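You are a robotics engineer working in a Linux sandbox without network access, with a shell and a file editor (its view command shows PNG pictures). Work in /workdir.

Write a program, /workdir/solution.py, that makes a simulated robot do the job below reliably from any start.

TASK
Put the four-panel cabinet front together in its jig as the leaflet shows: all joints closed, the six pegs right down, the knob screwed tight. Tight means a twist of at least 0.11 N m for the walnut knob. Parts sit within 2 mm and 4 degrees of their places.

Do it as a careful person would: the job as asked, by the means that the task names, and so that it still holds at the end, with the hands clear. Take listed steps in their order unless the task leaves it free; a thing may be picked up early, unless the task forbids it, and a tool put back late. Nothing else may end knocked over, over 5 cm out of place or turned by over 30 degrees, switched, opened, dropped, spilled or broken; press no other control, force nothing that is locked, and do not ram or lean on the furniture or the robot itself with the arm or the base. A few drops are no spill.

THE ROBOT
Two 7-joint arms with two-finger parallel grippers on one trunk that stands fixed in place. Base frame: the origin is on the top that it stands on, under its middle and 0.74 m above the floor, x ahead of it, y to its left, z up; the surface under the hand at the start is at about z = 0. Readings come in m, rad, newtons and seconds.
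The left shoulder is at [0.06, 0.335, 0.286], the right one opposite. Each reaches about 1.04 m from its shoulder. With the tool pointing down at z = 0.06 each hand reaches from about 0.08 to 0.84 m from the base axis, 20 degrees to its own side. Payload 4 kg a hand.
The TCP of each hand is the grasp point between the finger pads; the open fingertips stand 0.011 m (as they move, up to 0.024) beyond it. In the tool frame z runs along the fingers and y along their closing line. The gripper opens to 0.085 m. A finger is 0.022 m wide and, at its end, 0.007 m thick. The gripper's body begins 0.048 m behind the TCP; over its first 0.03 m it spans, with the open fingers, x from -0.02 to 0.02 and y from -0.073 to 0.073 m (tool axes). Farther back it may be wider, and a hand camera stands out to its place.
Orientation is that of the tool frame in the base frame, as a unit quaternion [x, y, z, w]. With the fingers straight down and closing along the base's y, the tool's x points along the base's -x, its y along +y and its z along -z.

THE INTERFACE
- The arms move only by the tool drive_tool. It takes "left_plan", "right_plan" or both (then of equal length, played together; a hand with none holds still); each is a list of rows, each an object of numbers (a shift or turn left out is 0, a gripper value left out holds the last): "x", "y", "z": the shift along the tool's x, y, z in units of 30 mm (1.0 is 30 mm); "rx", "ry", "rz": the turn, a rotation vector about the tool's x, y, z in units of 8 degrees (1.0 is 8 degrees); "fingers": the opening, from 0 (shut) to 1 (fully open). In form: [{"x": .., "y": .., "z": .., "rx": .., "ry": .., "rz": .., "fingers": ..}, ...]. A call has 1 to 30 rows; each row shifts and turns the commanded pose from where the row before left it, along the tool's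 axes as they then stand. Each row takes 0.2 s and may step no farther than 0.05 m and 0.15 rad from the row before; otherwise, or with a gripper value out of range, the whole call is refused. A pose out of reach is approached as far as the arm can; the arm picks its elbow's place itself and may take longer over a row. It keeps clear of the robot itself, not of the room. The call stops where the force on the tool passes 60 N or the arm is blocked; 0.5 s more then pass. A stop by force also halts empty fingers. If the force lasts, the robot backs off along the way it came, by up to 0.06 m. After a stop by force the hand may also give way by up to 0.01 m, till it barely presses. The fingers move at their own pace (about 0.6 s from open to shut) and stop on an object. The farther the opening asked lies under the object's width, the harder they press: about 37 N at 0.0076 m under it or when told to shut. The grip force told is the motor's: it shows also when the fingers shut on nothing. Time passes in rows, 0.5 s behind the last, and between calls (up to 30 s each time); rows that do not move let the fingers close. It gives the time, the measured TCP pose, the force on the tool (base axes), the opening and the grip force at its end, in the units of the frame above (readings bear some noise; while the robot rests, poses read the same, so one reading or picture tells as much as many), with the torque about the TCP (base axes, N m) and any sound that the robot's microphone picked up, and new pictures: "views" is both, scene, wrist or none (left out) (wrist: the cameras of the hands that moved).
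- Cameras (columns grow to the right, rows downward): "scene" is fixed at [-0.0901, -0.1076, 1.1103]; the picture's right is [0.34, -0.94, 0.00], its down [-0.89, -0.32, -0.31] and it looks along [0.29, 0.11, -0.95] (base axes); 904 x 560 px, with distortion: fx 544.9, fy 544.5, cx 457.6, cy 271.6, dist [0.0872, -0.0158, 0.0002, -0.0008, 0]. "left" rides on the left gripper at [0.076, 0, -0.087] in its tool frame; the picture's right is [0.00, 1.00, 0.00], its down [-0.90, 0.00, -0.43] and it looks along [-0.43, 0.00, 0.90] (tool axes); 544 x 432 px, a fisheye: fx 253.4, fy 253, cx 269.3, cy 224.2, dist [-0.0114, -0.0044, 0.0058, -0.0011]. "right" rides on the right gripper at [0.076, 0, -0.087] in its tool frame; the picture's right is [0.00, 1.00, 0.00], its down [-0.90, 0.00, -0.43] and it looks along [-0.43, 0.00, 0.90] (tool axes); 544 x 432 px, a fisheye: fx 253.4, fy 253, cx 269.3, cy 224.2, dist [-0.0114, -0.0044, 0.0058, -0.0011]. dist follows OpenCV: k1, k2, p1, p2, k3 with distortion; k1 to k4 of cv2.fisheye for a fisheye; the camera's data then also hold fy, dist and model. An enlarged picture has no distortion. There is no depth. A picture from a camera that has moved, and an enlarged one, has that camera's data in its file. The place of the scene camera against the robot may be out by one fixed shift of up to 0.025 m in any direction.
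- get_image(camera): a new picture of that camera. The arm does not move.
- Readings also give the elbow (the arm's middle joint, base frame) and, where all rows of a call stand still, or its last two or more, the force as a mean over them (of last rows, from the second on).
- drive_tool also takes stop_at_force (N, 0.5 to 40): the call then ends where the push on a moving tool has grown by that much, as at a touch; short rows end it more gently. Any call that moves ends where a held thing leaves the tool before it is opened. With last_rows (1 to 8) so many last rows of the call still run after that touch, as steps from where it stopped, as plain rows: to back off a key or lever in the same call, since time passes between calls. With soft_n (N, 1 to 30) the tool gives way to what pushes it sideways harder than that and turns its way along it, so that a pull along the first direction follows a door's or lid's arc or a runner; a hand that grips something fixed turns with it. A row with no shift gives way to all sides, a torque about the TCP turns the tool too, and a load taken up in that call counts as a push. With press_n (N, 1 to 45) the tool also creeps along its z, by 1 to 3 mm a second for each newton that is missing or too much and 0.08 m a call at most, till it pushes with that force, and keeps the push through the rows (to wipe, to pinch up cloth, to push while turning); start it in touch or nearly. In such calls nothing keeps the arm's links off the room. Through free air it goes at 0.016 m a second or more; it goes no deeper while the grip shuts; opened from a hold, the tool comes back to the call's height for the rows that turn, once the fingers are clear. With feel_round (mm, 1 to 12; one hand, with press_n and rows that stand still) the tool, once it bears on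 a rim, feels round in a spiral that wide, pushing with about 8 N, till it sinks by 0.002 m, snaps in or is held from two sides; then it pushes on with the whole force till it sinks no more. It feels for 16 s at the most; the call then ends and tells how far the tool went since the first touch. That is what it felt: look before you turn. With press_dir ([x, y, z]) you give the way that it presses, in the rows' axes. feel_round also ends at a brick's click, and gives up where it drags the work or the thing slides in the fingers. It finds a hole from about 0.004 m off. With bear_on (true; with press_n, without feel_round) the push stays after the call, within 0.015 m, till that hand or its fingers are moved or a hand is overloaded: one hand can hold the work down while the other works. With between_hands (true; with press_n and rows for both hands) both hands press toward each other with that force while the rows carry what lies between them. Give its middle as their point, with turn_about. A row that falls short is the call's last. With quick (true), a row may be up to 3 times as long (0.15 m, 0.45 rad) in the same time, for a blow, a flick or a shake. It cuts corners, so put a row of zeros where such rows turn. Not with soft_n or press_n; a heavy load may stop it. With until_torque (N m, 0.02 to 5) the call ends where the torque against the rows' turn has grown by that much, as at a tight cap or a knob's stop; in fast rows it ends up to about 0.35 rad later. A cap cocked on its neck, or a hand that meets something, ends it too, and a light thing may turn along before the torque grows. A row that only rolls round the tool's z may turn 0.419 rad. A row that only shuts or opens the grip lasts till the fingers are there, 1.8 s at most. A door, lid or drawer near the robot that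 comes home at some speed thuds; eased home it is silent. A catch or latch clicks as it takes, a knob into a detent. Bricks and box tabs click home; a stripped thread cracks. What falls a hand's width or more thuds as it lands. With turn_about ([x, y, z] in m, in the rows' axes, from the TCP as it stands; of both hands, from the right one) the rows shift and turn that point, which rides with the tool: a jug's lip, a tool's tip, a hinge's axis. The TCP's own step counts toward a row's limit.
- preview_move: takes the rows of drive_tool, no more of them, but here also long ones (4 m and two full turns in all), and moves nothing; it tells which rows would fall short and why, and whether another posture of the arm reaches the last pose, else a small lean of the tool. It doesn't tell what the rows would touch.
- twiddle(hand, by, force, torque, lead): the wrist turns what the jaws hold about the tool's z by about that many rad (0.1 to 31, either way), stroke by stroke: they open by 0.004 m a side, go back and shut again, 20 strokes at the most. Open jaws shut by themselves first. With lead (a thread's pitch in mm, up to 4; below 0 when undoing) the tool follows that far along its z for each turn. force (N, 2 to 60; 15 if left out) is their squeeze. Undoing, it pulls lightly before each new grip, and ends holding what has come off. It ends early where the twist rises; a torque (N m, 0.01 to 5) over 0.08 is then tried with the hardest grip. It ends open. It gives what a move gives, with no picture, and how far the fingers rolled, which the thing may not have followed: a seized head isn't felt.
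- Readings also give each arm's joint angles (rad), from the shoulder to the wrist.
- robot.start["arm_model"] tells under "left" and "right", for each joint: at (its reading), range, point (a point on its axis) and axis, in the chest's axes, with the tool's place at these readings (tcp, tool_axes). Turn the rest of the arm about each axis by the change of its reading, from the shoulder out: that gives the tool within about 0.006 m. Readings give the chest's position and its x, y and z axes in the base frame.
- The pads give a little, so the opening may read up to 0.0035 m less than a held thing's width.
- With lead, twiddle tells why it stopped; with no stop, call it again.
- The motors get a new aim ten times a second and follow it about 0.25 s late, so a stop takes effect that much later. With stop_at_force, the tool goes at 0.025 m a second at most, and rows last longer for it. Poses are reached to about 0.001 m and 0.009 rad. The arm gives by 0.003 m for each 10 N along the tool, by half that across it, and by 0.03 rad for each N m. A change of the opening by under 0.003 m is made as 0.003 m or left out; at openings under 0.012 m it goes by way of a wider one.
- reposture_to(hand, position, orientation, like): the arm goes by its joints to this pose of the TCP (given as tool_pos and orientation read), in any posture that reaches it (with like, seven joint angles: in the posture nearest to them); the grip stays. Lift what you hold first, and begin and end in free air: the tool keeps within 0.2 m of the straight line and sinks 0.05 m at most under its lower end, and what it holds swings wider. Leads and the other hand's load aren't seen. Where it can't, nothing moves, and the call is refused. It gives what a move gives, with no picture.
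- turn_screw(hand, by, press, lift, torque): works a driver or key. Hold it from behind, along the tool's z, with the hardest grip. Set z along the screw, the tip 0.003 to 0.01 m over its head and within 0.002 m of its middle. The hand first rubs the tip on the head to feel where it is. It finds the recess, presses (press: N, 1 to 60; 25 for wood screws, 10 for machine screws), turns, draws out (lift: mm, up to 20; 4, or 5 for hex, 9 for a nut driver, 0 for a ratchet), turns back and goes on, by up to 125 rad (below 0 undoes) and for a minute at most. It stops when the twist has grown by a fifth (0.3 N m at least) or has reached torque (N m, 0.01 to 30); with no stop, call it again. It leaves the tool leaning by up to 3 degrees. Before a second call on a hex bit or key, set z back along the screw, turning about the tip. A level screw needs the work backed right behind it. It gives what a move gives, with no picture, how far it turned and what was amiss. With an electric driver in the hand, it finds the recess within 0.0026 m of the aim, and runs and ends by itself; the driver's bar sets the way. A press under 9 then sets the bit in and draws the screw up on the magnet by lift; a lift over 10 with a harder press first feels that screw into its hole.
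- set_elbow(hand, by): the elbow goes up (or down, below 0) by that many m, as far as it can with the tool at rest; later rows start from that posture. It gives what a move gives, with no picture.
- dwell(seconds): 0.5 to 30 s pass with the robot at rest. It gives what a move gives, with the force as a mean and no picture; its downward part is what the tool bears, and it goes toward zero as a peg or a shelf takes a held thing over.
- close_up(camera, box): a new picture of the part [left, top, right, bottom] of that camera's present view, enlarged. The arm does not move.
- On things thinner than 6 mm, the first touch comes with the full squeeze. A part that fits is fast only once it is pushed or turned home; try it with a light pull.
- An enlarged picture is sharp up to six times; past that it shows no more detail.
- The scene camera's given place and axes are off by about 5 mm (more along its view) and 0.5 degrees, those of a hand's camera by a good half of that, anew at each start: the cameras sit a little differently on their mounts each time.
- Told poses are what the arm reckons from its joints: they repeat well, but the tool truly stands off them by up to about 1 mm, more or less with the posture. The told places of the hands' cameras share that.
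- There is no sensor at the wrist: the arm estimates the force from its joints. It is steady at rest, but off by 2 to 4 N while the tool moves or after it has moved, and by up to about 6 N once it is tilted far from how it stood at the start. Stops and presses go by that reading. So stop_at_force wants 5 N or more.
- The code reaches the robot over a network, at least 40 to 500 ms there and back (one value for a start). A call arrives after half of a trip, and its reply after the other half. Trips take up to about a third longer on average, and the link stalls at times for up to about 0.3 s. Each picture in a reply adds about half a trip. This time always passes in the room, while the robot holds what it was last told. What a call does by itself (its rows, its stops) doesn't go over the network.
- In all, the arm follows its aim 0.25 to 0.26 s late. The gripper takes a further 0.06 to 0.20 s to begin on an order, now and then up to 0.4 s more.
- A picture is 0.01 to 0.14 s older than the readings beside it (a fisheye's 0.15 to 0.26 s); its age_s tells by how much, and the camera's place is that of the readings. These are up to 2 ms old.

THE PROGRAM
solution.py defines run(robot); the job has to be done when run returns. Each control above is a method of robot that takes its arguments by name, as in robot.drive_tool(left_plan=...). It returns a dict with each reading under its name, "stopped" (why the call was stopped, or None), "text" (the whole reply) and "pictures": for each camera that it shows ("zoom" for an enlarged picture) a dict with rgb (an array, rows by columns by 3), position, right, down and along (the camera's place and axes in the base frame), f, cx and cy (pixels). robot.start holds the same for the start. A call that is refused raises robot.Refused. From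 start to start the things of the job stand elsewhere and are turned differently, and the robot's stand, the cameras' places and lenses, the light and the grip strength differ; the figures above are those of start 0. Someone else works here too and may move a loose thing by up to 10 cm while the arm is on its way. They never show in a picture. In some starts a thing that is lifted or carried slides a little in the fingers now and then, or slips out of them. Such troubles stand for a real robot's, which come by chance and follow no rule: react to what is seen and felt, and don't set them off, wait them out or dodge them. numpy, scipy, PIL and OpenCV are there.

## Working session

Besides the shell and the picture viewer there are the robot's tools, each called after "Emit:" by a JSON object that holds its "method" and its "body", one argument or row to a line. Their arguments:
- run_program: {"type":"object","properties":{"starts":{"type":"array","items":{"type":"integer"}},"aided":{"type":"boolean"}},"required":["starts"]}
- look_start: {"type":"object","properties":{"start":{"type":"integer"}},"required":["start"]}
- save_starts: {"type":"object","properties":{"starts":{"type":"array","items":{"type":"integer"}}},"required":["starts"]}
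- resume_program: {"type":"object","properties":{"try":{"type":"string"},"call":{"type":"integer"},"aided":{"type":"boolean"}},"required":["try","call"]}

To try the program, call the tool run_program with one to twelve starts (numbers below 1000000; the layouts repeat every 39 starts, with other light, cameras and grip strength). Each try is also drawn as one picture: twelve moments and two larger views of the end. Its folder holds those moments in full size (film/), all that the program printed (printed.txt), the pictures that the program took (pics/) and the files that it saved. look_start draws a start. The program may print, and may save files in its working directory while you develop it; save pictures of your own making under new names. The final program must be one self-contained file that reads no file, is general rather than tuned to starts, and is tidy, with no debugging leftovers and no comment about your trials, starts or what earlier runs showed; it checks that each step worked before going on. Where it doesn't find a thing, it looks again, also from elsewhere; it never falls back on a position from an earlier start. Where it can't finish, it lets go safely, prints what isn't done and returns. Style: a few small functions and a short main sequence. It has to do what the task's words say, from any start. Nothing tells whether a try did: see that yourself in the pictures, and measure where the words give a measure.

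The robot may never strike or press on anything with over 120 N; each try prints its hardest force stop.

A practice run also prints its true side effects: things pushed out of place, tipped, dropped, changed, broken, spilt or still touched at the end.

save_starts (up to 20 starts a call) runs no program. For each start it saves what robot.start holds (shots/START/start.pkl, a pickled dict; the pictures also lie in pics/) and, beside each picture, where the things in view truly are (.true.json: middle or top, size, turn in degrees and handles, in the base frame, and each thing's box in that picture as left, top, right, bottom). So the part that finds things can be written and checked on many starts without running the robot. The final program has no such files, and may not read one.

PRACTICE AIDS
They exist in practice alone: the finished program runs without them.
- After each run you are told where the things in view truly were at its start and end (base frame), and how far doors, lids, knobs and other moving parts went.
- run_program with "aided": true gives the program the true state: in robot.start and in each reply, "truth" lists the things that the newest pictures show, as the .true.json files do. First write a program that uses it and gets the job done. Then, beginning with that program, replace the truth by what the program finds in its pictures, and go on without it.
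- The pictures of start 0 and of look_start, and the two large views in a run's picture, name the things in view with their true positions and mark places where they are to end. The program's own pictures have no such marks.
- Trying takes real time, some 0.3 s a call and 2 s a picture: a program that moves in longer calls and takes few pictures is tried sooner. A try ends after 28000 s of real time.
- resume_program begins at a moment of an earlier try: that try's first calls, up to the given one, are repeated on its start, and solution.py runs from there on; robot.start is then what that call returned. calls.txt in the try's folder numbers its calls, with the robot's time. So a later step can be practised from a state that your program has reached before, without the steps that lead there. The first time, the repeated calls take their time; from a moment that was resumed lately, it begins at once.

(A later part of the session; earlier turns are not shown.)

```bash
cd /workdir; cat src/c_view.py src/d_find.py
```

```text
# ---------------------------------------------------------------- pictures

MOUNT = pose(76.2, 0, -87, tilt=-25.47) @ pose(yaw=90)


def grid(frame, x, y, z, step):
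    """Points of a flat patch in a frame; rows run along its x and columns along its y."""
    xs, ys = (np.arange(low, high + step / 2, step) for low, high in (x, y))
    return carry(frame, np.stack(np.broadcast_arrays(xs[:, None], ys, float(z)), axis=-1))


def around(points, margin):
    """The corners of a level square round each of the points."""
    return np.reshape(points, (-1, 1, 3)) + grid(pose(), (-margin, margin), (-margin, margin), 0, 2 * margin).reshape(-1, 3)


def project(lens, points):
    """The pixels of points given in the camera's frame."""
    off_axis = np.maximum(norm(points[..., :2], axis=-1, keepdims=True), 1e-9)
    angle = np.arctan2(off_axis, points[..., 2:])
    if lens.get('model') == 'fisheye':
        radius = angle * np.polyval([*lens['dist'][::-1], 1], angle ** 2)
    else:
        radius = np.tan(np.minimum(angle, 1.5))
    return points[..., :2] / off_axis * radius * [lens['f'], lens.get('fy', lens['f'])] + [lens['cx'], lens['cy']]


def crossed(eye, points, boxes):
    """Which of the sight lines from the eye to the points pass through one of the boxes."""
    hit = np.zeros(points.shape[:-1], bool)
    for frame, half in boxes:
        start = carry(inv(frame), eye)
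        rays = carry(inv(frame), points) - start + 1e-9
        near, far = (-half * np.sign(rays) - start) / rays, (half * np.sign(rays) - start) / rays
        hit |= np.maximum(near.max(-1), 0) < np.minimum(far.min(-1), 1)
    return hit


def in_sight(tool, points, opening, blockers):
    """Which points the camera of a hand at this pose sees, past its own fingers and the blocking balls."""
    rays = carry(inv(tool), points) - MOUNT[:3, 3]
    ranges = norm(rays, axis=-1, keepdims=True)
    _, down, along = np.moveaxis(rays / ranges @ MOUNT[:3, :3], -1, 0)
    seen = (along > .48) & (down > -.73)
    for x, last, inner in ((14, finger_reach(opening) + 3, 3), (-12, finger_reach(opening) + 3, 3), (20, -10, 22), (20, -31, 50)):
        share = (x - MOUNT[0, 3]) / np.minimum(rays[..., 0], -1e-6)
        y, z = np.abs(rays[..., 1] * share) - opening / 2, MOUNT[2, 3] + rays[..., 2] * share
        seen &= ~((share < 1) & (z < last) & (y > -inner) & (y < 26 - z / 2))
    middles = carry(inv(tool), blockers[:, :3]) - MOUNT[:3, 3]
    along = rays / ranges @ middles.T
    near = np.sum(middles ** 2, axis=1) - along ** 2 < (blockers[:, 3] + 4) ** 2
    return seen & ~np.any(near & (along > 0) & (along < ranges), axis=-1)


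class View:
    """A hand camera's picture with the pose that it was taken from."""

    def __init__(self, bench, arm, picture):
        other = bench.other(arm)
        balls = np.vstack([arm.column, arm.balls(arm.joints)[:6], other.column, other.balls(other.joints)])
        self.arm, self.picture, self.opening, self.blockers = arm, picture, arm.opening, balls[balls[:, 3] > 10]
        self.tool, self.camera = arm.measured, arm.measured @ arm.mount

    def pixels(self, points):
        return project(self.picture, carry(inv(self.camera), points))

    def rgb(self, points):
        """Red, green and blue at a two-dimensional array of points."""
        image, pixels = self.picture['rgb'].astype(np.float32), self.pixels(points).astype(np.float32)
        return np.moveaxis(cv2.remap(image, pixels, None, cv2.INTER_LINEAR) if points.size else points, -1, 0)

    def colours(self, points):
        """Brightness, warmth and greenness, on a logarithmic scale so that shade leaves the last two alone."""
        red, green, blue = np.log(self.rgb(points) + 6)
        return np.array([(red + green + blue) / 3, red - blue, green - (red + blue) / 2])

    def sees(self, points):
        pixels = self.pixels(points)
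        inside = np.all((pixels > 1) & (pixels < np.array(self.picture['rgb'].shape[1::-1]) - 2), axis=-1)
        return inside & in_sight(self.tool, points, self.opening, self.blockers)


def look(bench, arm, points=None, margin=16.):
    """A new picture: enlarged to the points and a margin round them, or without either the whole view."""
    if points is None or margin is None:
        return View(bench, arm, bench.robot.get_image(camera=arm.name)['pictures'][arm.name])
    lens = bench.robot.start['pictures'][arm.name]
    pixels = project(lens, carry(inv(arm.measured @ arm.mount), around(points, margin))).reshape(-1, 2)
    size = np.array(lens['rgb'].shape[1::-1])
    low = np.clip(pixels.min(0), 0, size - 40).astype(int)
    high = np.clip(pixels.max(0), low + 40, size).astype(int)
    return View(bench, arm, bench.robot.close_up(camera=arm.name, box=[*low.tolist(), *high.tolist()])['pictures']['zoom'])


def camera_at(eye, yaw, tilt=0.):
    """The tool pose that puts the hand's camera at the place eye."""
    return pose(*eye, yaw, tilt) @ DOWN @ pose(*-MOUNT[:3, 3])


def look_at(bench, points, eyes, margin=16.):
    """A picture of the points from the first of the places eyes that a camera can get to and see them from, or None."""
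    blockers = np.vstack([arm.column for arm in bench.arms])
    for eye in eyes:
        open_view = ~crossed(np.array(eye), points + [0, 0, 25], bench.room()[1:])
        choices = [(arm, camera_at(eye, yaw)) for arm in bench.arms for yaw in range(0, 360, 30)]
        for arm, tool in sorted(choices, key=lambda choice: awkwardness(bench, *choice)):
            if np.mean(open_view & in_sight(tool, points, 85, blockers)) > .8 and reachable(bench, arm, tool):
                with contextlib.suppress(NoWay):
                    travel(bench, arm, tool)
                    return look(bench, arm, points, margin)
    return None


# ---------------------------------------------------------------- finding things on the bench

MAP_X, MAP_Y, MAP_STEP = (-30, 750), (-840, 750), 3.
MATERIAL = {'jig': 'dark', 'rack': 'dark', 'stile': 'pine', 'rail': 'pine', 'muntin': 'pine', 'panel': 'walnut', 'knob': 'walnut'}
LEAFLET_MARKS = [((15, 72), (-168, -86), -1), ((30, 70), (-8, 60), -1), ((12, 70), (-74, -40), 1),
                 ((12, 72), (-204, -180), 1), ((55, 80), (72, 95), 1), ((0, 6), (-170, 60), 1)]


def soft(value, width):
    return np.clip(value / width, -1, 1)


def material_maps(bench, views):
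    """For each material a map of the bench: 1 where it lies, -1 where it does not, 0 where nothing was seen."""
    points, total, weights = grid(pose(), MAP_X, MAP_Y, 17, MAP_STEP), 0, 1e-30
    for view in views:
        eye, seen = view.camera[:3, 3], view.sees(points)
        if bench.jig:
            seen &= ~crossed(eye, points, bench.room()[1:]) & (carry(inv(bench.jig.frame), points)[..., 1] < 595)
        colours, ranges, glare = view.colours(points), norm(points - eye, axis=-1), view.rgb(points).max(0) > 243
        top = np.median(colours[:, seen & ~glare & (colours[0] > np.percentile(colours[0, seen & ~glare], 70) - .4)], axis=1)
        weight = seen * np.where(glare, .03, 1) * (eye[2] / ranges) ** 6 / ranges ** 2
        total, weights, view.arm.tint = total + weight * (colours - top[:, None, None]), weights + weight, top[1]
    bright, warm, green = (cv2.GaussianBlur(layer, (0, 0), .6) for layer in total / weights)
    wood, walnut = soft(warm - .11, .06), soft(-green - .015 - (bright + .1) / 30, .015)
    maps = {'pine': np.minimum(wood, -walnut), 'walnut': np.minimum(wood, walnut),
            'dark': soft(2 * np.maximum(warm - .1, 0) - np.minimum(warm, 0) - bright - 1, .2)}
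    return {name: (layer * (weights > 1e-20)).astype(np.float32) for name, layer in maps.items()}


def footprint(kind, points, margin=0.):
    """Which points, given in a part's frame, lie in its outline from above."""
    x, y = points[..., 0], points[..., 1]
    if kind == 'knob':
        return np.hypot(x, y) < 14 + margin
    return np.any([(x > a - margin) & (x < b + margin) & (y > c - margin) & (y < d + margin)
                   for (a, b), (c, d), _ in SHAPES[kind]], axis=0)


def covered(part, margin=0.):
    return footprint(part.kind, grid(inv(part.frame), MAP_X, MAP_Y, 0, MAP_STEP), margin)


def best_match(layer, kind):
    """The place on a map that looks most like the outline of this kind of thing, and how much (1 at best)."""
    reach = MAP_STEP * ((np.hypot(*np.abs(SHAPES[kind]).max((0, 2))[:2]) + 12) // MAP_STEP)
    best = -1, None
    yaws = {'knob': [0], 'jig': range(-12, 13, 2), 'stile': range(0, 180, 2), 'rack': range(0, 180, 2)}
    for yaw in yaws.get(kind, range(0, 180, 4)):
        points = grid(pose(yaw=-yaw), (-reach, reach), (-reach, reach), 0, MAP_STEP)
        inner, outer = footprint(kind, points), footprint(kind, points, 11) & ~footprint(kind, points, 2)
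        scores = cv2.filter2D(layer, -1, (inner / inner.sum() - outer / outer.sum()) / 2, borderType=cv2.BORDER_CONSTANT)
        _, score, _, (column, row) = cv2.minMaxLoc(scores)
        if score > best[0]:
            best = score, pose(MAP_X[0] + row * MAP_STEP, MAP_Y[0] + column * MAP_STEP, 0, yaw)
    return best


def find_jig(bench, views):
    """Finds the jig roughly in the hands' first pictures, or else from farther back."""
    for arm in bench.arms + [None]:
        score, frame = best_match(material_maps(bench, views)['dark'], 'jig')
        if score > .5:
            return Part('jig', frame)
        if arm:
            arm.drive(straight(arm.aim, pose(-60, 0, 50) @ arm.aim))
            views.append(look(bench, arm))
    raise Trouble('the jig is not to be seen')


def find_leaflet(bench, views):
    """The plane of the leaflet that leans behind the jig, found by the two dark drawings at its foot."""
    patches = [(grid(pose(), up, across, 0, 8).reshape(-1, 3), sign) for up, across, sign in LEAFLET_MARKS]
    marks, signs = np.vstack([p for p, _ in patches]), np.concatenate([[sign] * len(p) for p, sign in patches])
    best = np.array([226., 0, 0])
    for steps in ([0], range(-200, 201, 10), [0]), (range(-24, 25, 8), (-8, 0, 8), range(-9, 10, 3)):
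        guesses = best + list(itertools.product(*steps))
        frames = [bench.jig.frame @ pose(x, y, 7, yaw, -60) for x, y, yaw in guesses]
        points, scores = np.array([carry(frame, marks) for frame in frames]), 0
        for view in views:
            bright, seen = view.colours(points)[0], view.sees(points)
            scores = scores + np.sum(soft(bright - np.log(np.percentile(view.picture['rgb'], 80)) + .4, .25) * signs * seen, axis=1)
        best = guesses[np.argmax(scores)]
    return frames[np.argmax(scores)]


def ground(bench, part, place):
    """The height of what the part would lie on at this place: the bench, the jig or another part."""
    boxes = [b for other in [bench.jig] + bench.parts if other is not part and other.kind in MATERIAL and other.frame is not None for b in other.boxes()]
    return max([0] + [frame[2, 3] + half[2] for frame, half in boxes if np.all(np.abs(carry(inv(frame), place))[:2] < half[:2] + 5)])


def find_parts(bench, views, wanted, least=.55):
    """Seeks the wanted parts, then others that are plainly no longer where they were. False if a wanted one is not found."""
    maps = material_maps(bench, views)
    others = [part for part in bench.parts if part.kind in MATERIAL and part not in wanted]
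    sought = wanted + [part for part in others if not part.fitted and maps[MATERIAL[part.kind]][covered(part)].mean() < -.2]
    maps['dark'][covered(bench.jig, 5)] = -1
    for part in [part for part in others if part not in sought] + sought:
        if part in sought:
            score, frame = best_match(maps[MATERIAL[part.kind]], part.kind)
            if score > (least if part in wanted else .75):
                part.frame, part.name = pose(z=ground(bench, part, frame[:3, 3])) @ frame, ''
            elif part in wanted:
                return False
        for material in MATERIAL[part.kind], 'dark':
            maps[material][covered(part, 5)] = -.5 if part.fitted else -1
    return True


def looks(bench, arm, stations, points=None):
    """Pictures with the hand's camera at or over each of the stations (x, y, z, yaw) that it can get to."""
    for x, y, z, yaw in stations:
        tool = next((t for t in (camera_at((x, y, z + up), yaw) for up in (0, 60)) if reachable(bench, arm, t)), None)
        if tool is not None:
            travel(bench, arm, tool)
            yield look(bench, arm, points)


def survey(bench, arm, shift=0.):
    """Pictures of the arm's half of the bench."""
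    y = bench.jig.frame[1, 3]
    stations = [(x + shift, y + arm.side * (out - shift), 370, 180) for x, out in ((600, 360), (350, 360), (290, 60))]
    return list(looks(bench, arm, stations))


def screw_sightings(view, jig, reach=20):
    """The jig's screws that a picture shows, each as (number, its line of sight in the camera's frame)."""
    radii = norm(grid(pose(), (-6, 6), (-6, 6), 0, .25), axis=-1)
    ring = cv2.GaussianBlur(((radii > 1.6) & (radii < 3.6)).astype(np.float32), (0, 0), 2)
    for number, screw in enumerate(SCREWS):
        points = grid(jig @ pose(*screw), (-reach - 6, reach + 6), (-reach - 6, reach + 6), 0, .25)
        scores = cv2.matchTemplate(view.rgb(points).mean(0), ring, cv2.TM_CCOEFF_NORMED)
        _, score, _, (column, row) = cv2.minMaxLoc(scores)
        patch = points[row:row + 49:24, column:column + 49:24]
        if score > .6 and view.sees(patch).all():
            yield number, carry(inv(view.camera), patch[1, 1])


def calibrate(bench, arm):
    """Finds how the hand's camera truly sits, and where the jig is, from the jig's screws seen from several sides."""
    jig, sightings = bench.jig.frame, []
    stations = [(10, -20, 290, 270), (30, -30, 220, 225), (90, -130, 300, 180), (0, 0, 200, 180),
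                (90, 130, 300, 180), (30, 30, 220, 135), (10, 20, 290, 90)]
    stations = [(*carry(jig, (x, y * arm.side, z)), yaw * arm.side) for x, y, z, yaw in stations]
    for view in looks(bench, arm, stations, carry(jig, SCREWS * [1.1, 1.05, 1])):
        sightings += [(view.tool, *sighting) for sighting in screw_sightings(view, jig)]
    if len(sightings) < 12:
        raise Trouble("the jig's screws are not to be seen")

    def misses(guess):
        mount, screws = arm.mount @ rigid(guess[:3], guess[3:6] / 100), carry(jig @ pose(*guess[6:]), SCREWS)
        seen = [(carry(inv(tool @ mount), screws[number]), line) for tool, number, line in sightings]
        return np.r_[np.ravel([(point - line * point[2] / line[2])[:2] for point, line in seen]), guess[:3] / 5, guess[3:6] * 2, guess[8] * 3]

    found = least_squares(misses, np.zeros(10), loss='soft_l1', f_scale=.3).x
    arm.mount = arm.mount @ rigid(found[:3], found[3:6] / 100)
    arm.jig = bench.jig.frame = jig @ pose(*found[6:])
```

```bash
cd /workdir; cat src/e_measure.py src/f_handle.py
```

```text
# ---------------------------------------------------------------- measuring a part from close by

def circle(x, y, z, radius, sense):
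    """Edge points round a circle, as rows of (x, y, z, normal x, normal y)."""
    angles = np.linspace(0, 2 * np.pi, 24, endpoint=False)
    return [(x + radius * c, y + radius * s, z, sense * c, sense * s) for c, s in zip(np.cos(angles), np.sin(angles))]


def outline(kind):
    """Edge points round a part's top faces, their normals pointing off the wood."""
    if kind in ROUND:
        return np.array(circle(0, 0, 25, 13.9, 1) if kind == 'knob' else circle(0, 0, 40, 4, 1))
    edges = []
    for (_, length), (_, width), (_, top) in SHAPES[kind]:
        for sign in (-1, 1):
            edges += [(x, sign * width, top, 0, sign) for x in np.linspace(2 - length, length - 2, 36)]
            edges += [(sign * length, y, top, sign, 0) for y in np.linspace(1.5 - width, width - 1.5, 14)]
    return np.array(edges)


def visible_edges(bench, view, part):
    """The edge points that stand free in the picture, with a last column: 1 if something dark lies behind them."""
    eye, edges = view.camera[:3, 3], outline(part.kind)
    beside = carry(part.frame, edges[:, :3] + np.c_[1.5 * edges[:, 3:], np.zeros(len(edges))])
    behind = eye + (beside - eye) * eye[2] / (eye[2] - beside[:, 2:])
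    board, *blocks = bench.jig.boxes()
    others = [b for other in bench.parts if other is not part and other.kind not in ('rack', 'peg', 'fallen peg') for b in other.boxes()]
    if part.kind in ROUND:
        free = np.sum((carry(inv(part.frame), eye) - edges[:, :3])[:, :2] * edges[:, 3:], axis=1) < 5
    else:
        free = ~crossed(eye, behind, part.boxes() + others + blocks)
    dark = crossed(eye, behind, [board]) & (part.kind not in ROUND)
    edges = np.c_[edges, dark][free]
    if part.name or part.kind == 'rail':
        holes = np.array([(*edge, 1) for hole in HOLES.get(part.kind, []) for edge in circle(*hole, 4.5, -1)]).reshape(-1, 6)
        edges = np.vstack([edges, holes[~crossed(eye, carry(part.frame, holes[:, :3] + [0, 0, .5]), part.boxes() + others)]])
    points = carry(part.frame, edges[:, :3])
    glare = view.rgb(around(points, 2)).min((0, 2)) > 228
    return edges[view.sees(around(points, 3)).all(1) & ~crossed(eye, points, bench.room()[1:]) & ~glare]


def contrasts(view, frames, edges, gap, warmth=0.):
    """For each frame and edge point, how much more like wood the picture is just inside the edge than just outside."""
    steps = np.c_[gap * edges[:, 3:5], np.zeros(len(edges))]
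    sides = []
    for points in (edges[:, :3] - steps, edges[:, :3] + steps):
        red, _, blue = view.rgb(points @ frames[:, :3, :3].transpose(0, 2, 1) + frames[:, None, :3, 3])
        sides.append(np.where(edges[:, 5], red / 3, np.clip(red - blue * np.exp(view.arm.tint + warmth), -5, 35)))
    return sides[0] - sides[1]


def measure(bench, view, part, reach=12.):
    """Moves the part's frame to where the picture shows its edges. False, and no change, if they are not there."""
    before, warmth = part.frame, .3 * ('peg' in part.kind)
    for step, count in ((reach / 6, 6), (.7, 3), (.2, 4)):
        edges = visible_edges(bench, view, part)
        if len(edges) < 8:
            part.frame = before
            return False
        middle = edges[:, :2].mean(0)
        turns = np.arange(-3, 4) * np.degrees(step / np.ptp(edges[:, 0]) * 2) if np.ptp(edges[:, 0]) > 30 else [0]
        moves = np.array(list(itertools.product(*[np.arange(-count, count + 1) * step] * 2, turns)))
        frames = part.frame @ np.array([pose(*middle + (x, y), 0, yaw) for x, y, yaw in moves]) @ pose(*-middle)
        scores = contrasts(view, frames, edges, max(step, .5), warmth).mean(1) - norm(moves, axis=1) / step * .01
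        part.frame = frames[np.argmax(scores)]
    clear = contrasts(view, part.frame[None], edges, 1.2, warmth)[0] > 6
    groups = np.abs(edges[:, 3]) > .7, np.abs(edges[:, 4]) > .7
    hollow = part.kind == 'peg' and view.colours(grid(part.frame, (-2, 2), (-2, 2), 41, 1))[1].mean() < view.arm.tint + .4
    if clear.mean() > .55 and all(clear[group].mean() > .55 for group in groups if group.sum() > 5) and not hollow:
        return True
    part.frame = before
    return False


def find_hole(view, place, reach=4.):
    """Where the picture shows the rim of the peg hole that should be near the place."""
    offsets = grid(pose(), (-reach, reach), (-reach, reach), 0, .15).reshape(-1, 3)
    rim = np.array([(*edge, 1) for edge in circle(0, 0, 0, 4.5, -1)])
    scores = contrasts(view, np.array([pose(*place + offset) for offset in offsets]), rim, .6).mean(1)
    return place + offsets[np.argmax(scores)]


def find_stud(view, place):
    """Where the picture is brassiest near the place of the stud's foot, and by how much it stands out."""
    points = grid(pose(*place), (-8, 8), (-8, 8), 4, .25)
    warm = cv2.GaussianBlur(view.colours(points)[1], (0, 0), 2)
    warm -= np.median(warm)
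    return points[warm > warm.max() / 2].mean(0) - [0, 0, 4], warm.max()


def look_down_on(bench, part, margin=16.):
    """A picture of the part from above, or None."""
    eyes = [(x, y, z) for z in (260, 340) for y in (0, 80, -80) for x in (0, 60, -60)]
    return look_at(bench, part.corners(), carry(part.frame, eyes), margin)


def shows_groove(view, face):
    """Whether a dark band runs along a face 20 mm wide, given as a frame on its edge."""
    bright = np.median(view.colours(grid(face, (-38, 38), (0, 20), 0, .5))[0], axis=0)
    print('BAND', bright[32:38].mean() - bright[19:27].mean())  # dev
    return bright[32:38].mean() - bright[19:27].mean() > .2


def stile_marks(bench, stile):
    """Turns the stile's frame so that y points to its holes' side, and tells how much its top shows of a brass stud."""
    view = look_down_on(bench, stile)
    if view is None or not measure(bench, view, stile):
        raise Lost(stile, 'is not where it was seen')
    sides = [stile.frame, stile.frame @ pose(yaw=180)]
    stile.frame = min(sides, key=lambda frame: sum(view.colours(grid(frame @ pose(*hole), (-2, 2), (-2, 2), 0, .5))[0].mean()
                                                   for hole in HOLES['stile']))
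    return find_stud(view, carry(stile.frame, STUD))[1]


def is_grooved(bench, rail, side):
    """Whether a dark band runs along that side face of a rail, or None if no camera can see it."""
    eyes = [(x, side * y, z) for y, z in ((170, 190), (210, 260), (130, 220)) for x in (0, 90, -90, 170, -170)]
    view = look_at(bench, rail.corners(), carry(rail.frame, eyes))
    if view is None:
        return None
    if not measure(bench, view, rail):
        raise Lost(rail, 'is not where it was seen')
    return shows_groove(view, rail.frame @ rigid((0, 16 * side, 0), (np.pi / 2, 0, 0)))


def orange_patch(bench, peg, reach):
    """The points of the largest orange patch, other pegs and the stud aside, round the peg's frame, and where they are seen from."""
    view, points = look_down_on(bench, peg, reach), grid(peg.frame, (-reach, reach), (-reach, reach), 4, 1.)
    if view is None:
        return [], None
    known = [part.frame @ pose(*STUD) if part.name == 'knob stile' else part.frame
             for part in bench.parts if part is not peg and (part.kind == 'peg' or part.name == 'knob stile')]
    eye, hiding = view.camera[:3, 3], bench.room()[1:] + [box(frame, (-8, 8), (-8, 8), (0, 46)) for frame in known]
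    orange = cv2.GaussianBlur(view.colours(points)[1], (0, 0), 1.2) > view.arm.tint + .48
    _, labels = cv2.connectedComponents((orange & view.sees(points) & ~crossed(eye, points, hiding)).astype(np.uint8))
    return points[labels == 1 + np.argmax(np.bincount(labels.ravel(), minlength=2)[1:])], eye


def find_stray_peg(bench, peg):
    """Goes over the bench, from the peg's last place outwards, and looks closely at what is orange: does it lie or stand?"""
    last, tiles = peg.frame[:3, 3], grid(bench.jig.frame, (-130, 130), (-520, 520), 0, 260).reshape(-1, 3)
    for place in [last, *sorted(tiles, key=lambda tile: norm(tile - last))]:
        for reach, area in (150, 10), (45, 28):
            peg.kind, peg.frame = 'peg', pose(*place[:2], ground(bench, peg, place))
            patch, eye = orange_patch(bench, peg, reach)
            print('PATCH', reach, len(patch))  # dev
            if len(patch) < area:
                break
            place = patch.mean(0)
        else:
            middle, (length, width), yaw = cv2.minAreaRect(patch[:, :2].astype(np.float32))
            print('RECT', middle, length, width, yaw)  # dev
            if max(length, width) > 33:
                peg.kind = 'fallen peg'
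            else:
                middle += (eye[:2] - middle) * 17 / (eye[2] - place[2])
            peg.frame, peg.doubts = pose(*middle, ground(bench, peg, place), yaw + 90 * (width > length)), 2
            return
    raise Trouble('a peg is not to be found')


def find_pegs(bench):
    """Looks which of the rack's sockets hold a peg, and seeks the loose pegs that are not there."""
    rack = bench.named('rack')
    view = look_down_on(bench, rack, None)
    if view:
        find_parts(bench, [view], [rack])
        view = look(bench, view.arm, carry(rack.frame, [(-100, 0, 50), (100, 0, 50)]))
    sockets = [Part('peg', rack.frame @ pose(x, 0, 8)) for x in np.arange(-87.5, 88, 35)]
    standing = [peg.frame for peg in sockets if view is None or measure(bench, view, peg)]
    for peg in sorted(bench.loose('peg', 'fallen peg'), key=lambda peg: norm(peg.frame[:3, 3] - rack.frame[:3, 3])):
        peg.name = ''
        if standing and peg.doubts != 2:
            peg.kind, peg.frame = 'peg', standing.pop()
        else:
            find_stray_peg(bench, peg)


def identify(bench):
    """Tells the stiles apart, and the rails, and which of their sides are grooved, with no more looks than that takes."""
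    stiles = [part for part in bench.parts if part.kind == 'stile' and not part.name]
    for stile, _ in sorted(((stile, stile_marks(bench, stile)) for stile in stiles), key=lambda pair: pair[1]):
        stile.name = 'knob stile' if any(part.name == 'plain stile' for part in bench.parts) else 'plain stile'
    rails = [part for part in bench.parts if part.kind == 'rail']
    sides = {'middle rail': [(1, -1)], 'end rail': [(1,)], '': [(1, -1), (1,), (-1,)]}
    cases = [case for case in itertools.product(*(sides[rail.name] for rail in rails)) if sum(map(len, case)) == 4]
    for (number, rail), side in itertools.product(enumerate(rails), (1, -1)):
        if len({side in case[number] for case in cases}) > 1:
            grooved = is_grooved(bench, rail, side)
            cases = [case for case in cases if grooved in (None, side in case[number])]
    if len(cases) > 1:
        raise Trouble("the rails' grooves are not to be seen")
    for rail, grooved in zip(rails, cases[0]):
        rail.name, rail.frame = ('end rail', 'middle rail')[len(grooved) - 1], rail.frame @ pose(yaw=180 * (grooved[0] < 0))


# ---------------------------------------------------------------- taking and setting down

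@dataclass(eq=False)
class Hold:
    """How an arm works on a part: the tool's pose in the part's frame, and the opening that it comes down with."""
    arm: Arm
    grip: np.ndarray
    opening: float


def width_of(part):
    return 2. * SHAPES[part.kind][0][1][1]


def grip_pose(width, along, tip, yaw, tilt):
    """The tool's pose in a part's frame with the fingers' lowest corner at the height tip."""
    return pose(along, 0, tip + 11 * abs(np.sin(np.radians(tilt))), yaw, tilt) @ DOWN @ pose(z=-finger_reach(width))


def grips(part, tilts=TILTS, alongs=()):
    """The ways to take a part, each as (cost, grip, opening)."""
    alongs = alongs or {'stile': (0, 30, -30, 70, -70, 105, -105), 'rail': (0, 20, -20, 38, -38), 'muntin': (0, 25, -25),
                        'panel': (0, 28, -28), 'fallen peg': (8, -8)}.get(part.kind, (0,))
    tips = {'rail': (4, 12), 'peg': (27,), 'knob': (11,), 'fallen peg': (.5,), 'fallen knob': (.5,),
            'fallen stile': (17, 23), 'fallen rail': (17, 23), 'fallen muntin': (14,)}.get(part.kind, (3.5,))
    yaws, width = range(0, 360, 30) if part.kind in ROUND else (0, 180), width_of(part)
    return [(abs(along) / 35 + abs(tilt) / 12 + (tilt < -20) + .1 * tips.index(tip) - play / 10, grip_pose(width, along, tip, yaw, tilt), width + play)
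            for along in alongs for tip in tips for yaw in yaws for tilt in tilts for play in (10, 22)[:max(part.doubts, 1)]]


def approach(tool):
    """The poses that lead down to a grip: hovering, just above it, and at it."""
    return [pose(z=26) @ tool @ pose(z=-74), pose(z=26) @ tool, tool]


def course(hold, frames):
    """The poses of a hand that comes down at the first of the frames, goes through them and leaves from the last."""
    tools = [frame @ hold.grip for frame in frames]
    return approach(tools[0]) + (tools[1:] + approach(tools[-1])[1::-1] if tools[1:] else [])


def can_do(bench, part, hold, frames):
    """Whether the hand can come down on the part at the first of the frames and go with it through the others."""
    above, *work = course(hold, frames)
    boxes, balls = bench.things(but=part), hand_balls(hold.opening)
    fits = all(np.all(box_gaps(np.c_[carry(tool, balls[:, :3]), balls[:, 3]], boxes + bench.room()) > balls[:, 3] / 4) for tool in work[1:len(frames) + 1])
    return fits and reachable(bench, hold.arm, above, work, hold.opening, boxes)


def holds(bench, choices, frames):
    """The chosen grips with either arm, each as (cost of work at these frames, hold), the cheapest first; none that failed twice."""
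    costed = [(cost + sum(awkwardness(bench, arm, frame @ grip) for frame in frames), Hold(arm, grip, opening))
              for cost, grip, opening in choices for arm in bench.arms]
    return sorted((pair for pair in costed if pair[0] < 190), key=lambda pair: pair[0])


def plan_work(bench, part, choices, frames):
    """The cheapest hold that goes with the part through the frames."""
    for _, hold in holds(bench, choices, frames[-1:]):
        if can_do(bench, part, hold, frames):
            return hold
    raise Trouble(f'no hand can get at the {part.kind}')


def plan_carry(bench, part, goals, tilts=TILTS):
    """The cheapest (cost, hold, goal) that takes the part to one of the goals, or None."""
    choices = [(cost + awkwardness(bench, hold.arm, goal @ hold.grip), hold, goal)
               for cost, hold in holds(bench, grips(part, tilts), [part.frame]) for goal in goals]
    can_take = functools.cache(lambda hold: can_do(bench, part, hold, [part.frame]))
    return next(((cost, hold, goal) for cost, hold, goal in sorted(choices, key=lambda choice: choice[0])
                 if can_take(hold) and can_do(bench, part, hold, [goal])), None)


def gaps_round(bench, part, frame, boxes=()):
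    """The gaps that points round the foot of the part, lying at this frame, would have to the room and the boxes, or all else."""
    boxes = (boxes or bench.things(but=part)) + bench.room()[1:] + [box(pose(*arm.shoulder[:2]), (-45, 45), (-45, 45), (0, 300)) for arm in bench.arms]
    edge = carry(frame, outline(part.kind)[:, :3] * [1, 1, 0] + [0, 0, 6])
    return box_gaps(np.c_[edge, np.zeros(len(edge))], boxes)


def free_spots(bench, part):
    """Frames on the bare bench where the part could lie for a while, the nearest to the jig first."""
    spots = grid(bench.jig.frame, (-200, 300), (-520, 520), 0, 40).reshape(-1, 3)
    for spot in sorted(spots, key=lambda spot: norm(spot - bench.jig.frame[:3, 3])):
        yield from (frame for frame in (pose(*spot[:2], 0, yaw) for yaw in range(0, 360, 45)) if gaps_round(bench, part, frame).min() > 25)


def takes(bench, part, frame):
    """The holds that can take the part if it lies at this frame, the cheapest first."""
    return (hold for _, hold in holds(bench, grips(part), [frame]) if can_do(bench, part, hold, [frame]))


def plan_detour(bench, part, goals, tilts=TILTS):
    """A (hold, spot) that takes the part to a spot from which another hold takes it to one of the goals."""
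    possible = list(itertools.islice(takes(bench, part, part.frame), 4))
    for spot in free_spots(bench, part) if possible else ():
        hold = next((hold for hold in possible if can_do(bench, part, hold, [spot])), None)
        before, part.frame = part.frame, spot
        onward = hold and plan_carry(bench, part, goals, tilts[:1])
        part.frame = before
        if onward:
            return hold, spot
    return None


def touches(part, height, alongs=(0,)):
    """The ways to set the lowest point of the shut fingers at a height over a part's middle line, each as (cost, grip, opening)."""
    return [(abs(along) / 20 + abs(tilt) / 12, pose(along, 0, height, yaw, tilt) @ DOWN @ pose(9 * np.sign(tilt), 0, -finger_reach(0)), 0)
            for along in alongs for yaw in range(0, 360, 30) for tilt in TILTS]


def plan_drag(bench, part):
    """A (hold, frame): fingertips on the part's top that draw it to where a hand can grip it, past nothing that has to stay put."""
    def crowding(track, boxes=()):
        return [np.sum(gaps_round(bench, part, frame, boxes) < 5) for frame in track]

    length, _, top = np.max(SHAPES[part.kind], (0, 2))
    firm = [b for other in [bench.jig] + bench.parts if other.fitted or other.kind in ('jig', 'rack') for b in other.boxes()]
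    tracks = [[pose(*carry(pose(yaw=yaw), (share * distance, 0, 0))) @ part.frame for share in (0, .1, .4, .7, 1)]
              for distance in (70, 120) for yaw in range(0, 360, 30)]
    tracks = [track for track in tracks if max(np.diff(crowding(track, firm))) <= 0]
    for track in sorted(tracks, key=lambda track: sum(crowding(track)) - min(gaps_round(bench, part, track[-1]).min(), 40)):
        if all(any(takes(bench, part, frame)) for frame in track[3:]):
            for _, hold in holds(bench, touches(part, top + 2, (0, length / 2, -length / 2)), [part.frame]):
                if can_do(bench, part, hold, [part.frame, track[-1]]):
                    return hold, track[-1]
    raise Trouble(f'no hand can get at the {part.kind}')


def hover(bench, part, hold, frames):
    """Brings the hand over the first of the frames, ready for work at them."""
    above, *work = course(hold, frames)
    try:
        travel(bench, hold.arm, above, work, hold.opening, bench.things(but=part))
    except Trouble:
        hold.arm.mishaps += [frame @ hold.grip for frame in frames]
        raise


def check_place(bench, arm, part):
    """Measures the part from where the hand hovers; one that may lean is left to the fingers to confirm."""
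    if not (measure(bench, look(bench, arm, part.corners()), part) or part.doubts > 1 or part.kind == 'fallen knob'):
        raise Lost(part, 'is not where it was thought to be')


def come_down(part, hold):
    """Takes the hovering hand down to the part."""
    arm, (_, above, at) = hold.arm, approach(part.frame @ hold.grip)
    if not (arm.drive(straight(arm.aim, above), hold.opening) and norm(between(above, arm.measured)[0]) < 6 and arm.feel(at)):
        arm.mishaps.append(at)
        raise Lost(part, 'or something else was in the way of the fingers')


def take(part, hold):
    """Comes down on the part and shuts the fingers on it; one that may lean can be of another width."""
    arm = hold.arm
    come_down(part, hold)
    arm.set_fingers(0)
    less, more = (width_of(part) / 2, 7) if part.doubts > 1 else (4, 2)
    if not -less < arm.opening - width_of(part) < more:
        raise Lost(part, 'was not between the fingers')
    part.doubts = 0


def let_go(arm, opening):
    """Opens the fingers so far, takes the hand up from its work, and opens it wide."""
    way_up = approach(arm.aim)[1::-1]
    for _ in range(2):
        if arm.drive([arm.aim] + straight(arm.aim, *way_up), opening, opening, opening, 85):
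            return


def go(arm, *stations):
    if not arm.drive(straight(arm.aim, *stations, step=25)) or arm.opening < 3:
        raise Trouble(f'the {arm.name} arm was stopped: {arm.reply["stopped"]}')


def set_down(part, hold, goal):
    """Lowers the part, which is held over the goal, and lets it go."""
    go(hold.arm, pose(z=22) @ goal @ hold.grip)
    hold.arm.feel(goal @ hold.grip, force=15)
    part.frame = goal
    let_go(hold.arm, hold.opening)


def set_aside(bench, part, hold):
    """Puts the held part back, or else on a free spot of the bench."""
    go(hold.arm, pose(z=max(150 - hold.arm.aim[2, 3], 0)) @ hold.arm.aim)
    for spot in itertools.chain([part.frame], free_spots(bench, part)):
        if can_do(bench, part, hold, [spot]):
            hover(bench, part, hold, [spot])
            return set_down(part, hold, spot)


def check_held(part, arm):
    """A part that has slipped out of the fingers is to be sought under the hand."""
    if arm.opening < width_of(part) - 5 or 'left the tool' in (arm.reply['stopped'] or ''):
        part.frame = pose(*arm.measured[:2, 3])
        raise Lost(part, 'slipped out of the fingers')


@contextlib.contextmanager
def carrying(bench, part, hold):
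    """Watches over a part in the air, and sets it aside after trouble."""
    arm, (length, width, height) = hold.arm, np.max(SHAPES[part.kind], (0, 2))
    middles = [(x, 0, height / 2) for x in np.linspace(width - length, length - width, int(length / 12) + 1)]
    arm.load = [(*middle, min(width, 16)) for middle in carry(inv(hold.grip), middles)]
    try:
        yield
    except Trouble:
        check_held(part, arm)
        with contextlib.suppress(Trouble):
            set_aside(bench, part, hold)
        check_held(part, arm)
        raise
    finally:
        arm.load = []


def bring(bench, part, hold, goal):
    """Takes the part from where it lies and holds it high over the goal."""
    hover(bench, part, hold, [part.frame])
    check_place(bench, hold.arm, part)
    take(part, hold)
    part.seat = None
    with carrying(bench, part, hold):
        go(hold.arm, *approach(hold.arm.aim)[1::-1])
        hover(bench, part, hold, [goal])


def shift(bench, part, hold, goal):
    """Takes the part from where it lies and sets it down at the goal."""
    bring(bench, part, hold, goal)
    with carrying(bench, part, hold):
        set_down(part, hold, goal)


def drag(bench, part):
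    """Draws the part along under the fingertips, feeling for its top, as it may lean; it has to be found again after that."""
    part.doubts = 0
    hold, end = plan_drag(bench, part)
    arm, step = hold.arm, (end - part.frame)[:2, 3]
    hover(bench, part, hold, [part.frame, end])
    measure(bench, look(bench, arm, part.corners()), part)
    arm.set_fingers(0)
    arm.feel(*approach(pose(z=-7) @ part.frame @ hold.grip)[1:], force=10)
    arm.drive(straight(arm.aim, pose(*step) @ arm.aim, step=6), press_n=12, press_dir=(-arm.aim[2, :3]).tolist())
    arm.aim = arm.measured
    let_go(arm, 0)
    part.frame, part.seat = end, None
    raise Lost(part, 'had to be drawn clear')


def plan_fetch(bench, part, goals, tilts=TILTS):
    """The (hold, goal) that carries the part to one of the goals, after moving it to a better spot if that is needed."""
    plan = plan_carry(bench, part, goals, tilts)
    if plan is None:
        detour = plan_detour(bench, part, goals, tilts)
        if detour is None:
            drag(bench, part)
        shift(bench, part, *detour)
        plan = plan_carry(bench, part, goals, tilts)
    if plan is None:
        raise Trouble(f'no hand can carry the {part.kind} to its place')
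    return plan[1:]


def handiest(bench, parts, goals):
    """Of parts that are alike, one that is on its way or has gone astray, or else the easiest to carry to the goals."""
    begun = [part for part in parts if part.seat] + [part for part in parts if part.doubts]
    return begun[0] if begun else min(parts, key=lambda part: (plan_carry(bench, part, goals) or [np.inf])[0])
```

```bash
cd /workdir; cat src/f_recover.py src/g_assemble.py
```

```text
# ---------------------------------------------------------------- what has fallen or was moved

def relocate(bench, part):
    """Seeks a part that is not where it was thought to be: from above that place, then over the whole bench, at last half hidden."""
    place = part.frame[:3, 3]
    near = look_at(bench, place[None], [place + (x, y, 340) for x, y in ((0, 0), (80, 0), (80, 100), (80, -100))], None)
    views = [near] if near else []
    for shift in 0, 50:
        if views and find_parts(bench, views, [part]):
            return
        views += [view for arm in bench.arms for view in survey(bench, arm, shift)]
    if not any(find_parts(bench, views[:count], [part], least) for least in (.55, .35, .25) for count in (1, None)):
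        raise Lost(part, 'is not to be found')


def knob_has_fallen(view, knob):
    """Whether the picture shows the knob's foot beside its head, or its screw hole; its frame gets x from foot to head."""
    points = grid(pose(*knob.frame[:3, 3]), (-30, 30), (-30, 30), 15, .5)
    bright, warm, _ = view.colours(points)
    wood = cv2.GaussianBlur(warm, (0, 0), 2) > view.arm.tint + .1
    out = norm(points - points[60, 60], axis=-1)
    depth = cv2.distanceTransform((wood | (out < 7)).astype(np.uint8), cv2.DIST_L2, 5) * (out < 9)
    head = points[depth > depth.max() - 4].mean(0)
    out = norm(points - head, axis=-1)
    foot = points[wood & (out > 16.5) & (out < 22)]
    print('KNOBFOOT', len(foot), np.median(bright[out < 1.5]) - np.median(bright[out < 7]))  # dev
    if 80 < len(foot) < 400:
        x, y, _ = head - foot.mean(0)
        knob.frame = pose(*head[:2], knob.frame[2, 3], np.degrees(np.arctan2(y, x))) @ pose(-4)
        return True
    return np.median(bright[out < 1.5]) < np.median(bright[out < 7]) - .3


def lies_on_side(bench, view, part, flat):
    """Whether the picture shows the part in its fallen shape; a muntin has that outline anyway, and then a groove on top."""
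    if part.kind == 'fallen knob':
        return knob_has_fallen(view, part)
    if part.kind == 'fallen muntin':
        return measure(bench, view, part) and shows_groove(view, part.frame @ pose(0, -10, 22))
    return part.kind in SHAPES and not flat and measure(bench, view, part)


def lies_face_down(view, part):
    """Whether a panel shows no end of its raised field, or a stile no peg holes. The other parts have no face."""
    if part.kind == 'panel':
        ends = np.array([view.colours(grid(part.frame, (x - 3.5, x + 3.5), (-8, 8), 17, .5))[0].mean(1) for x in (-30.5, 30.5)])
        print('FACE', np.abs(ends[:, 3:] - ends[:, :-3]).max())  # dev
        return np.abs(ends[:, 3:] - ends[:, :-3]).max() < .12
    if part.kind == 'stile':
        bright = np.reshape([view.colours(grid(part.frame, (x - 11, x + 11), (-11, 11), 20, .5))[0] for x in (-114, 0, 114)], (3, -1))
        print('FACE', np.median(bright, axis=1) - np.percentile(bright, 5, axis=1))  # dev
        return np.median(np.median(bright, axis=1) - np.percentile(bright, 5, axis=1)) < .3
    return False


def lies_free(bench, part):
    return part.frame[2, 3] <= BOARD + 1 and gaps_round(bench, part, part.frame).min() > 3


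def lay_aside(bench, part, spots, tilts=TILTS):
    """Takes the part to one of a choice of the spots."""
    shift(bench, part, *plan_fetch(bench, part, list(itertools.islice(spots, 0, 500, 11)), tilts))


def meeting(part, arm, angle):
    """A part's frame in the air before the trunk, rolled by half the angle so that the arm has it from its own side."""
    return rigid(MEETINGS[angle], (-arm.side * np.radians(angle / 2), 0, 0)) @ pose(z=-np.max(SHAPES[part.kind], (0, 2))[2] / 2)


def withdraw(hold):
    arm = hold.arm
    arm.drive([arm.aim] * 3 + straight(arm.aim, arm.aim @ pose(z=-90), step=25), hold.opening)


def take_over(bench, part, arm):
    """Grips, by its free end, a part that the other hand holds out; returns the hold."""
    for _, grip, opening in sorted(grips(part, alongs=(28, -28)), key=lambda choice: choice[0]):
        tool = part.frame @ grip
        with contextlib.suppress(NoWay):
            move(bench, arm, tool @ pose(z=-80), [tool], opening)
            arm.set_fingers(opening)
            if arm.feel(tool):
                arm.set_fingers(0)
            if abs(arm.opening - width_of(part)) < 4:
                return Hold(arm, grip, opening)
            withdraw(Hold(arm, grip, opening))
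            break
    raise Trouble(f'the {arm.name} hand could not take the {part.kind} over')


def hand_over(bench, part, angle):
    """Turns a part about its length by passing it from hand to hand, and lays it down; one that may lean or is ill to get at is only laid aside."""
    choices = ((hold, meeting(part, hold.arm, angle) @ pose(yaw=yaw))
               for _, hold in holds(bench, grips(part, alongs=(28, -28)), [part.frame]) if can_do(bench, part, hold, [part.frame]) for yaw in (0, 180))
    giver, goal = next(((hold, goal) for hold, goal in choices if can_do(bench, part, hold, [goal])), (None, None))
    if giver is None or not lies_free(bench, part):
        return lay_aside(bench, part, free_spots(bench, part))
    turned, arm = Part(part.kind.split()[-1], doubts=2), bench.other(giver.arm)
    turned.frame = meeting(turned, arm, angle)
    bring(bench, part, giver, goal)
    with carrying(bench, part, giver):
        go(giver.arm, goal @ giver.grip)
        taker = take_over(bench, turned, arm)
    withdraw(giver)
    part.kind = turned.kind
    part.frame = next((spot for spot in free_spots(bench, part) if can_do(bench, part, taker, [spot])), part.frame)
    with carrying(bench, part, taker):
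        hover(bench, part, taker, [part.frame])
        return set_down(part, taker, part.frame)


def set_right(bench, view, part, flat):
    """Works on a part that has fallen over, that leans or that was missed twice. False if there is no need."""
    kind, part.kind = part.kind, 'fallen ' + part.kind
    try:
        fallen = lies_on_side(bench, view, part, flat)
        if fallen and kind == 'knob':
            lay_aside(bench, part, (spot @ pose(0, 0, 15, 0, -78) @ pose(z=-15) for spot in free_spots(bench, part)), (39, -39))
        elif fallen:
            hand_over(bench, part, 90)
    finally:
        part.kind = kind
    if fallen:
        return True
    part.doubts += not flat
    propped = kind == 'stile' and lies_free(bench, part)  # by its stud, if it is not flat
    if (flat or propped) and lies_face_down(view, part):
        hand_over(bench, part, 180)
    elif part.doubts > 4:
        drag(bench, part)
    elif part.doubts > 1:
        find_parts(bench, [look(bench, view.arm)], [part])
        lay_aside(bench, part, free_spots(bench, part))
    else:
        return False
    return True


def recover(bench, part):
    """Finds a lost part again and, unless it is well on its way home, sees to it that it lies flat and free."""
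    part.doubts += 1
    if 'peg' in part.kind:
        return find_pegs(bench)
    for _ in range(5):
        relocate(bench, part)
        view = look_down_on(bench, part)
        flat = view and measure(bench, view, part)
        on_its_way = on_stud(bench, part) or part.seat and progress(bench, part) > part.seat.entry + 15
        if not view or on_its_way or not set_right(bench, view, part, flat):
            return None
        print('SET RIGHT', part.kind)  # dev
        part.doubts = 1
    raise Lost(part, 'does not lie right')


# ---------------------------------------------------------------- the frame and its panels

@dataclass
class Seat:
    """A part's lane in the jig, and the x at which it is set down, to which the fingers slide and then push it, and of its home."""
    name: str
    y: float
    yaw: float
    entry: float
    release: float
    push: float
    home: float

    def frame(self, jig, x, aside=0., turn=0.):
        return jig @ pose(x, self.y + aside, BOARD, self.yaw + turn)


# Parts that have a stop are pushed towards a point beyond it. Muntins and outer panels float in their grooves.
SEATS = [Seat('plain stile', 0, 90, 70, 92, 126, 110),
         *(Seat(name, y, yaw, 12, 51, 57, 41) for name, y, yaw in (('middle rail', 0, 0), ('end rail', 114, 180), ('end rail', -114, 0))),
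         *(Seat(name, y, 90, *stages) for name, *stages in (('panel', -65, 48, 89, 73), ('muntin', -50, 14, 41.5, 41), ('panel', -65, -16, 8.5, 9))
           for y in (57, -57)),
         Seat('knob stile', 0, -90, -60, -50, -12, -28)]

# Parts that fill their gaps go in askew, as (x, aside, turn): one corner first, then along that side of the gap
# until the other corner is in as well. A panel first eases the middle rail aside with its inner corner.
ASKEW = {'plain stile': ((78, -3, 0), (85.5, -3, -2.5), (85.5, 3, -2.5), (91, 2.5, 0)),
         'muntin': ((-30, 0, 0), (-28, -2, -4), (-22.5, -2, -4), (-22.5, 3, -4), (-17.5, 2, -1)),
         'panel': ((-66, 2, 6), (-60, 2, 6), (-60, -5, 6), (-66, -2, 3), (-66, -2, -6), (-60, -2, -6), (-60, 5, -6), (-55, 1, 0))}


def entries(bench, seat):
    """The frames in which a part may be set down before its lane; an end rail keeps off the side block there."""
    aside = -5 * np.sign(seat.y) * (seat.name == 'end rail')
    turns = (0, 180) if seat.name in ('middle rail', 'panel', 'muntin') else (0,)
    return [seat.frame(bench.jig.frame, seat.entry, aside, turn) for turn in turns]


def way_in(seat, jig):
    """The frames that a held part goes through into the mouth of its lane."""
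    stations, out = ((seat.entry + 3, 0, 0), *ASKEW.get(seat.name, ())), np.sign(seat.y) or 1
    return [seat.frame(jig, x, aside * out, turn * out) for x, aside, turn in stations]


def progress(bench, part):
    """The jig's x of a part that was set down before its lane; minus infinity if it was not, or is out of the lane."""
    seat = part.seat
    for turn in range(len(entries(bench, seat)) if seat else 0):
        frame = part.frame @ pose(yaw=180 * turn)
        x, y, _ = carry(inv(bench.jig.frame), frame[:3, 3])
        if abs(y - seat.y) < 12 and seat.entry - 15 < x < seat.home + 5 and abs(wrapped(yaw_of(inv(bench.jig.frame) @ frame) - seat.yaw)) < 10:
            part.frame = frame
            return x
    return -np.inf


def advance(hold, seat, goal, force):
    """Moves the hand along the lane towards the x of goal; what sticks early is worked from side to side."""
    arm = hold.arm

    def reached():
        return (inv(arm.jig) @ arm.measured @ inv(hold.grip))[0, 3]

    def feel(*stations):
        return arm.feel(*(seat.frame(arm.jig, *station) @ hold.grip for station in stations), force=force, step=3)

    if not feel((goal, 0)) and reached() < min(goal, seat.home) - 5:
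        print('WIGGLE at', reached())  # dev
        feel(*((reached() + ahead, aside) for ahead, aside in ((2, 0), (3, -3.5), (4, 3.5), (5, 0))), (goal, 0))
    return reached()


def slide_in(bench, part, seat):
    """Grips the part that lies before its lane and slides it in as far as the fingers have room; returns the arm."""
    floats = part.kind not in HOLES
    frames = [part.frame, *way_in(seat, bench.jig.frame), seat.frame(bench.jig.frame, min(seat.release, seat.home))]
    hold = plan_work(bench, part, grips(part, alongs=(0,) * floats), frames)
    arm = hold.arm
    hover(bench, part, hold, frames)
    check_place(bench, arm, part)
    take(part, hold)
    if arm.feel(*(frame @ hold.grip for frame in way_in(seat, arm.jig)), force=15, step=3):
        if floats:
            # Only when it lies loose on the board is its tongue level with the grooves.
            arm.set_fingers(arm.opening + 4)
        advance(hold, seat, seat.release, 16)
    reached = arm.measured @ inv(hold.grip)
    part.frame = pose(*reached[:2, 3], BOARD, yaw_of(reached))
    let_go(arm, hold.opening)
    print('SLID', seat.name, (inv(arm.jig) @ reached)[:3, 3])  # dev
    if progress(bench, part) < min(seat.release, seat.home) - 5:
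        raise Trouble(f'the {seat.name} caught on its way in')
    return arm


def push_home(bench, part, seat):
    """Pushes the part along its lane with shut fingers; returns the arm."""
    back = np.max(SHAPES[part.kind], (0, 2))[int(part.kind != 'rail')] + (11.5 if part.kind in ('panel', 'rail') else 12.3)
    pushes = [(abs(tilt) / 12, inv(pose(yaw=seat.yaw)) @ pose(-back) @ grip_pose(0, 0, 3.5, yaw, tilt), 0)
              for yaw in (90, -90) for tilt in TILTS[:5]]
    start = progress(bench, part) - 8
    frames = [seat.frame(bench.jig.frame, x) for x in (start, seat.home)]
    hold = plan_work(bench, part, pushes, frames)
    arm = hold.arm
    hover(bench, part, hold, frames)
    part.frame = seat.frame(arm.jig, start)
    come_down(part, hold)
    reached = advance(hold, seat, seat.push, 20)
    print('PUSH', seat.name, 'reached', round(reached - seat.home, 2))  # dev
    part.frame = seat.frame(arm.jig, min(reached, seat.home))
    back_off = seat.frame(arm.jig, reached - 4) @ hold.grip
    arm.drive(straight(arm.aim, back_off, pose(z=26) @ back_off, pose(35) @ approach(back_off)[0]), 0, 0, 0, 85)
    return arm


def short_of_home(bench, arm, part, seat):
    """How far a picture shows the rear edge of a part in its lane to be short of home."""
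    view = look(bench, arm, part.corners())
    rear, _ = np.min(carry(inv(arm.jig), part.corners()), axis=0)[:2]
    edges = np.c_[outline(part.kind), np.ones(len(outline(part.kind)))]
    edges = edges[(carry(inv(arm.jig) @ part.frame, edges[:, :3])[:, 0] < rear + 1) & (edges[:, 3:5] @ part.frame[0, :2] < -.9)]
    edges = edges[view.sees(carry(part.frame, edges[:, :3]))]
    frames = np.array([pose(x) @ part.frame for x in np.arange(-6, 6, .1)])
    scores = contrasts(view, frames, edges, .6).mean(1)
    print('REAR', seat.name, round(scores.max(), 1), round(carry(inv(arm.jig), frames[np.argmax(scores), :3, 3])[0] - seat.home, 2), len(edges))  # dev
    if not scores.max() > 2:
        raise Lost(part, 'is not in its lane')
    part.frame = frames[np.argmax(scores)]
    return seat.home - carry(inv(arm.jig), part.frame[:3, 3])[0]


def close_up_joints(bench, part, seat):
    if short_of_home(bench, push_home(bench, part, seat), part, seat) > 3.5:
        raise Trouble(f'the {seat.name} did not go home')


def install(bench, seat):
    """Fetches a part for the seat, unless one is already on its way there, and works it home."""
    identify(bench)
    part = handiest(bench, bench.loose(seat.name), entries(bench, seat))
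    if progress(bench, part) == -np.inf:
        shift(bench, part, *plan_fetch(bench, part, entries(bench, seat)))
        part.seat = seat
    arm = slide_in(bench, part, seat) if progress(bench, part) < min(seat.release, seat.home) - 5 else None
    if not (arm and part.kind == 'rail' and short_of_home(bench, arm, part, seat) < 1.5):
        close_up_joints(bench, part, seat)
    part.fitted = True
```

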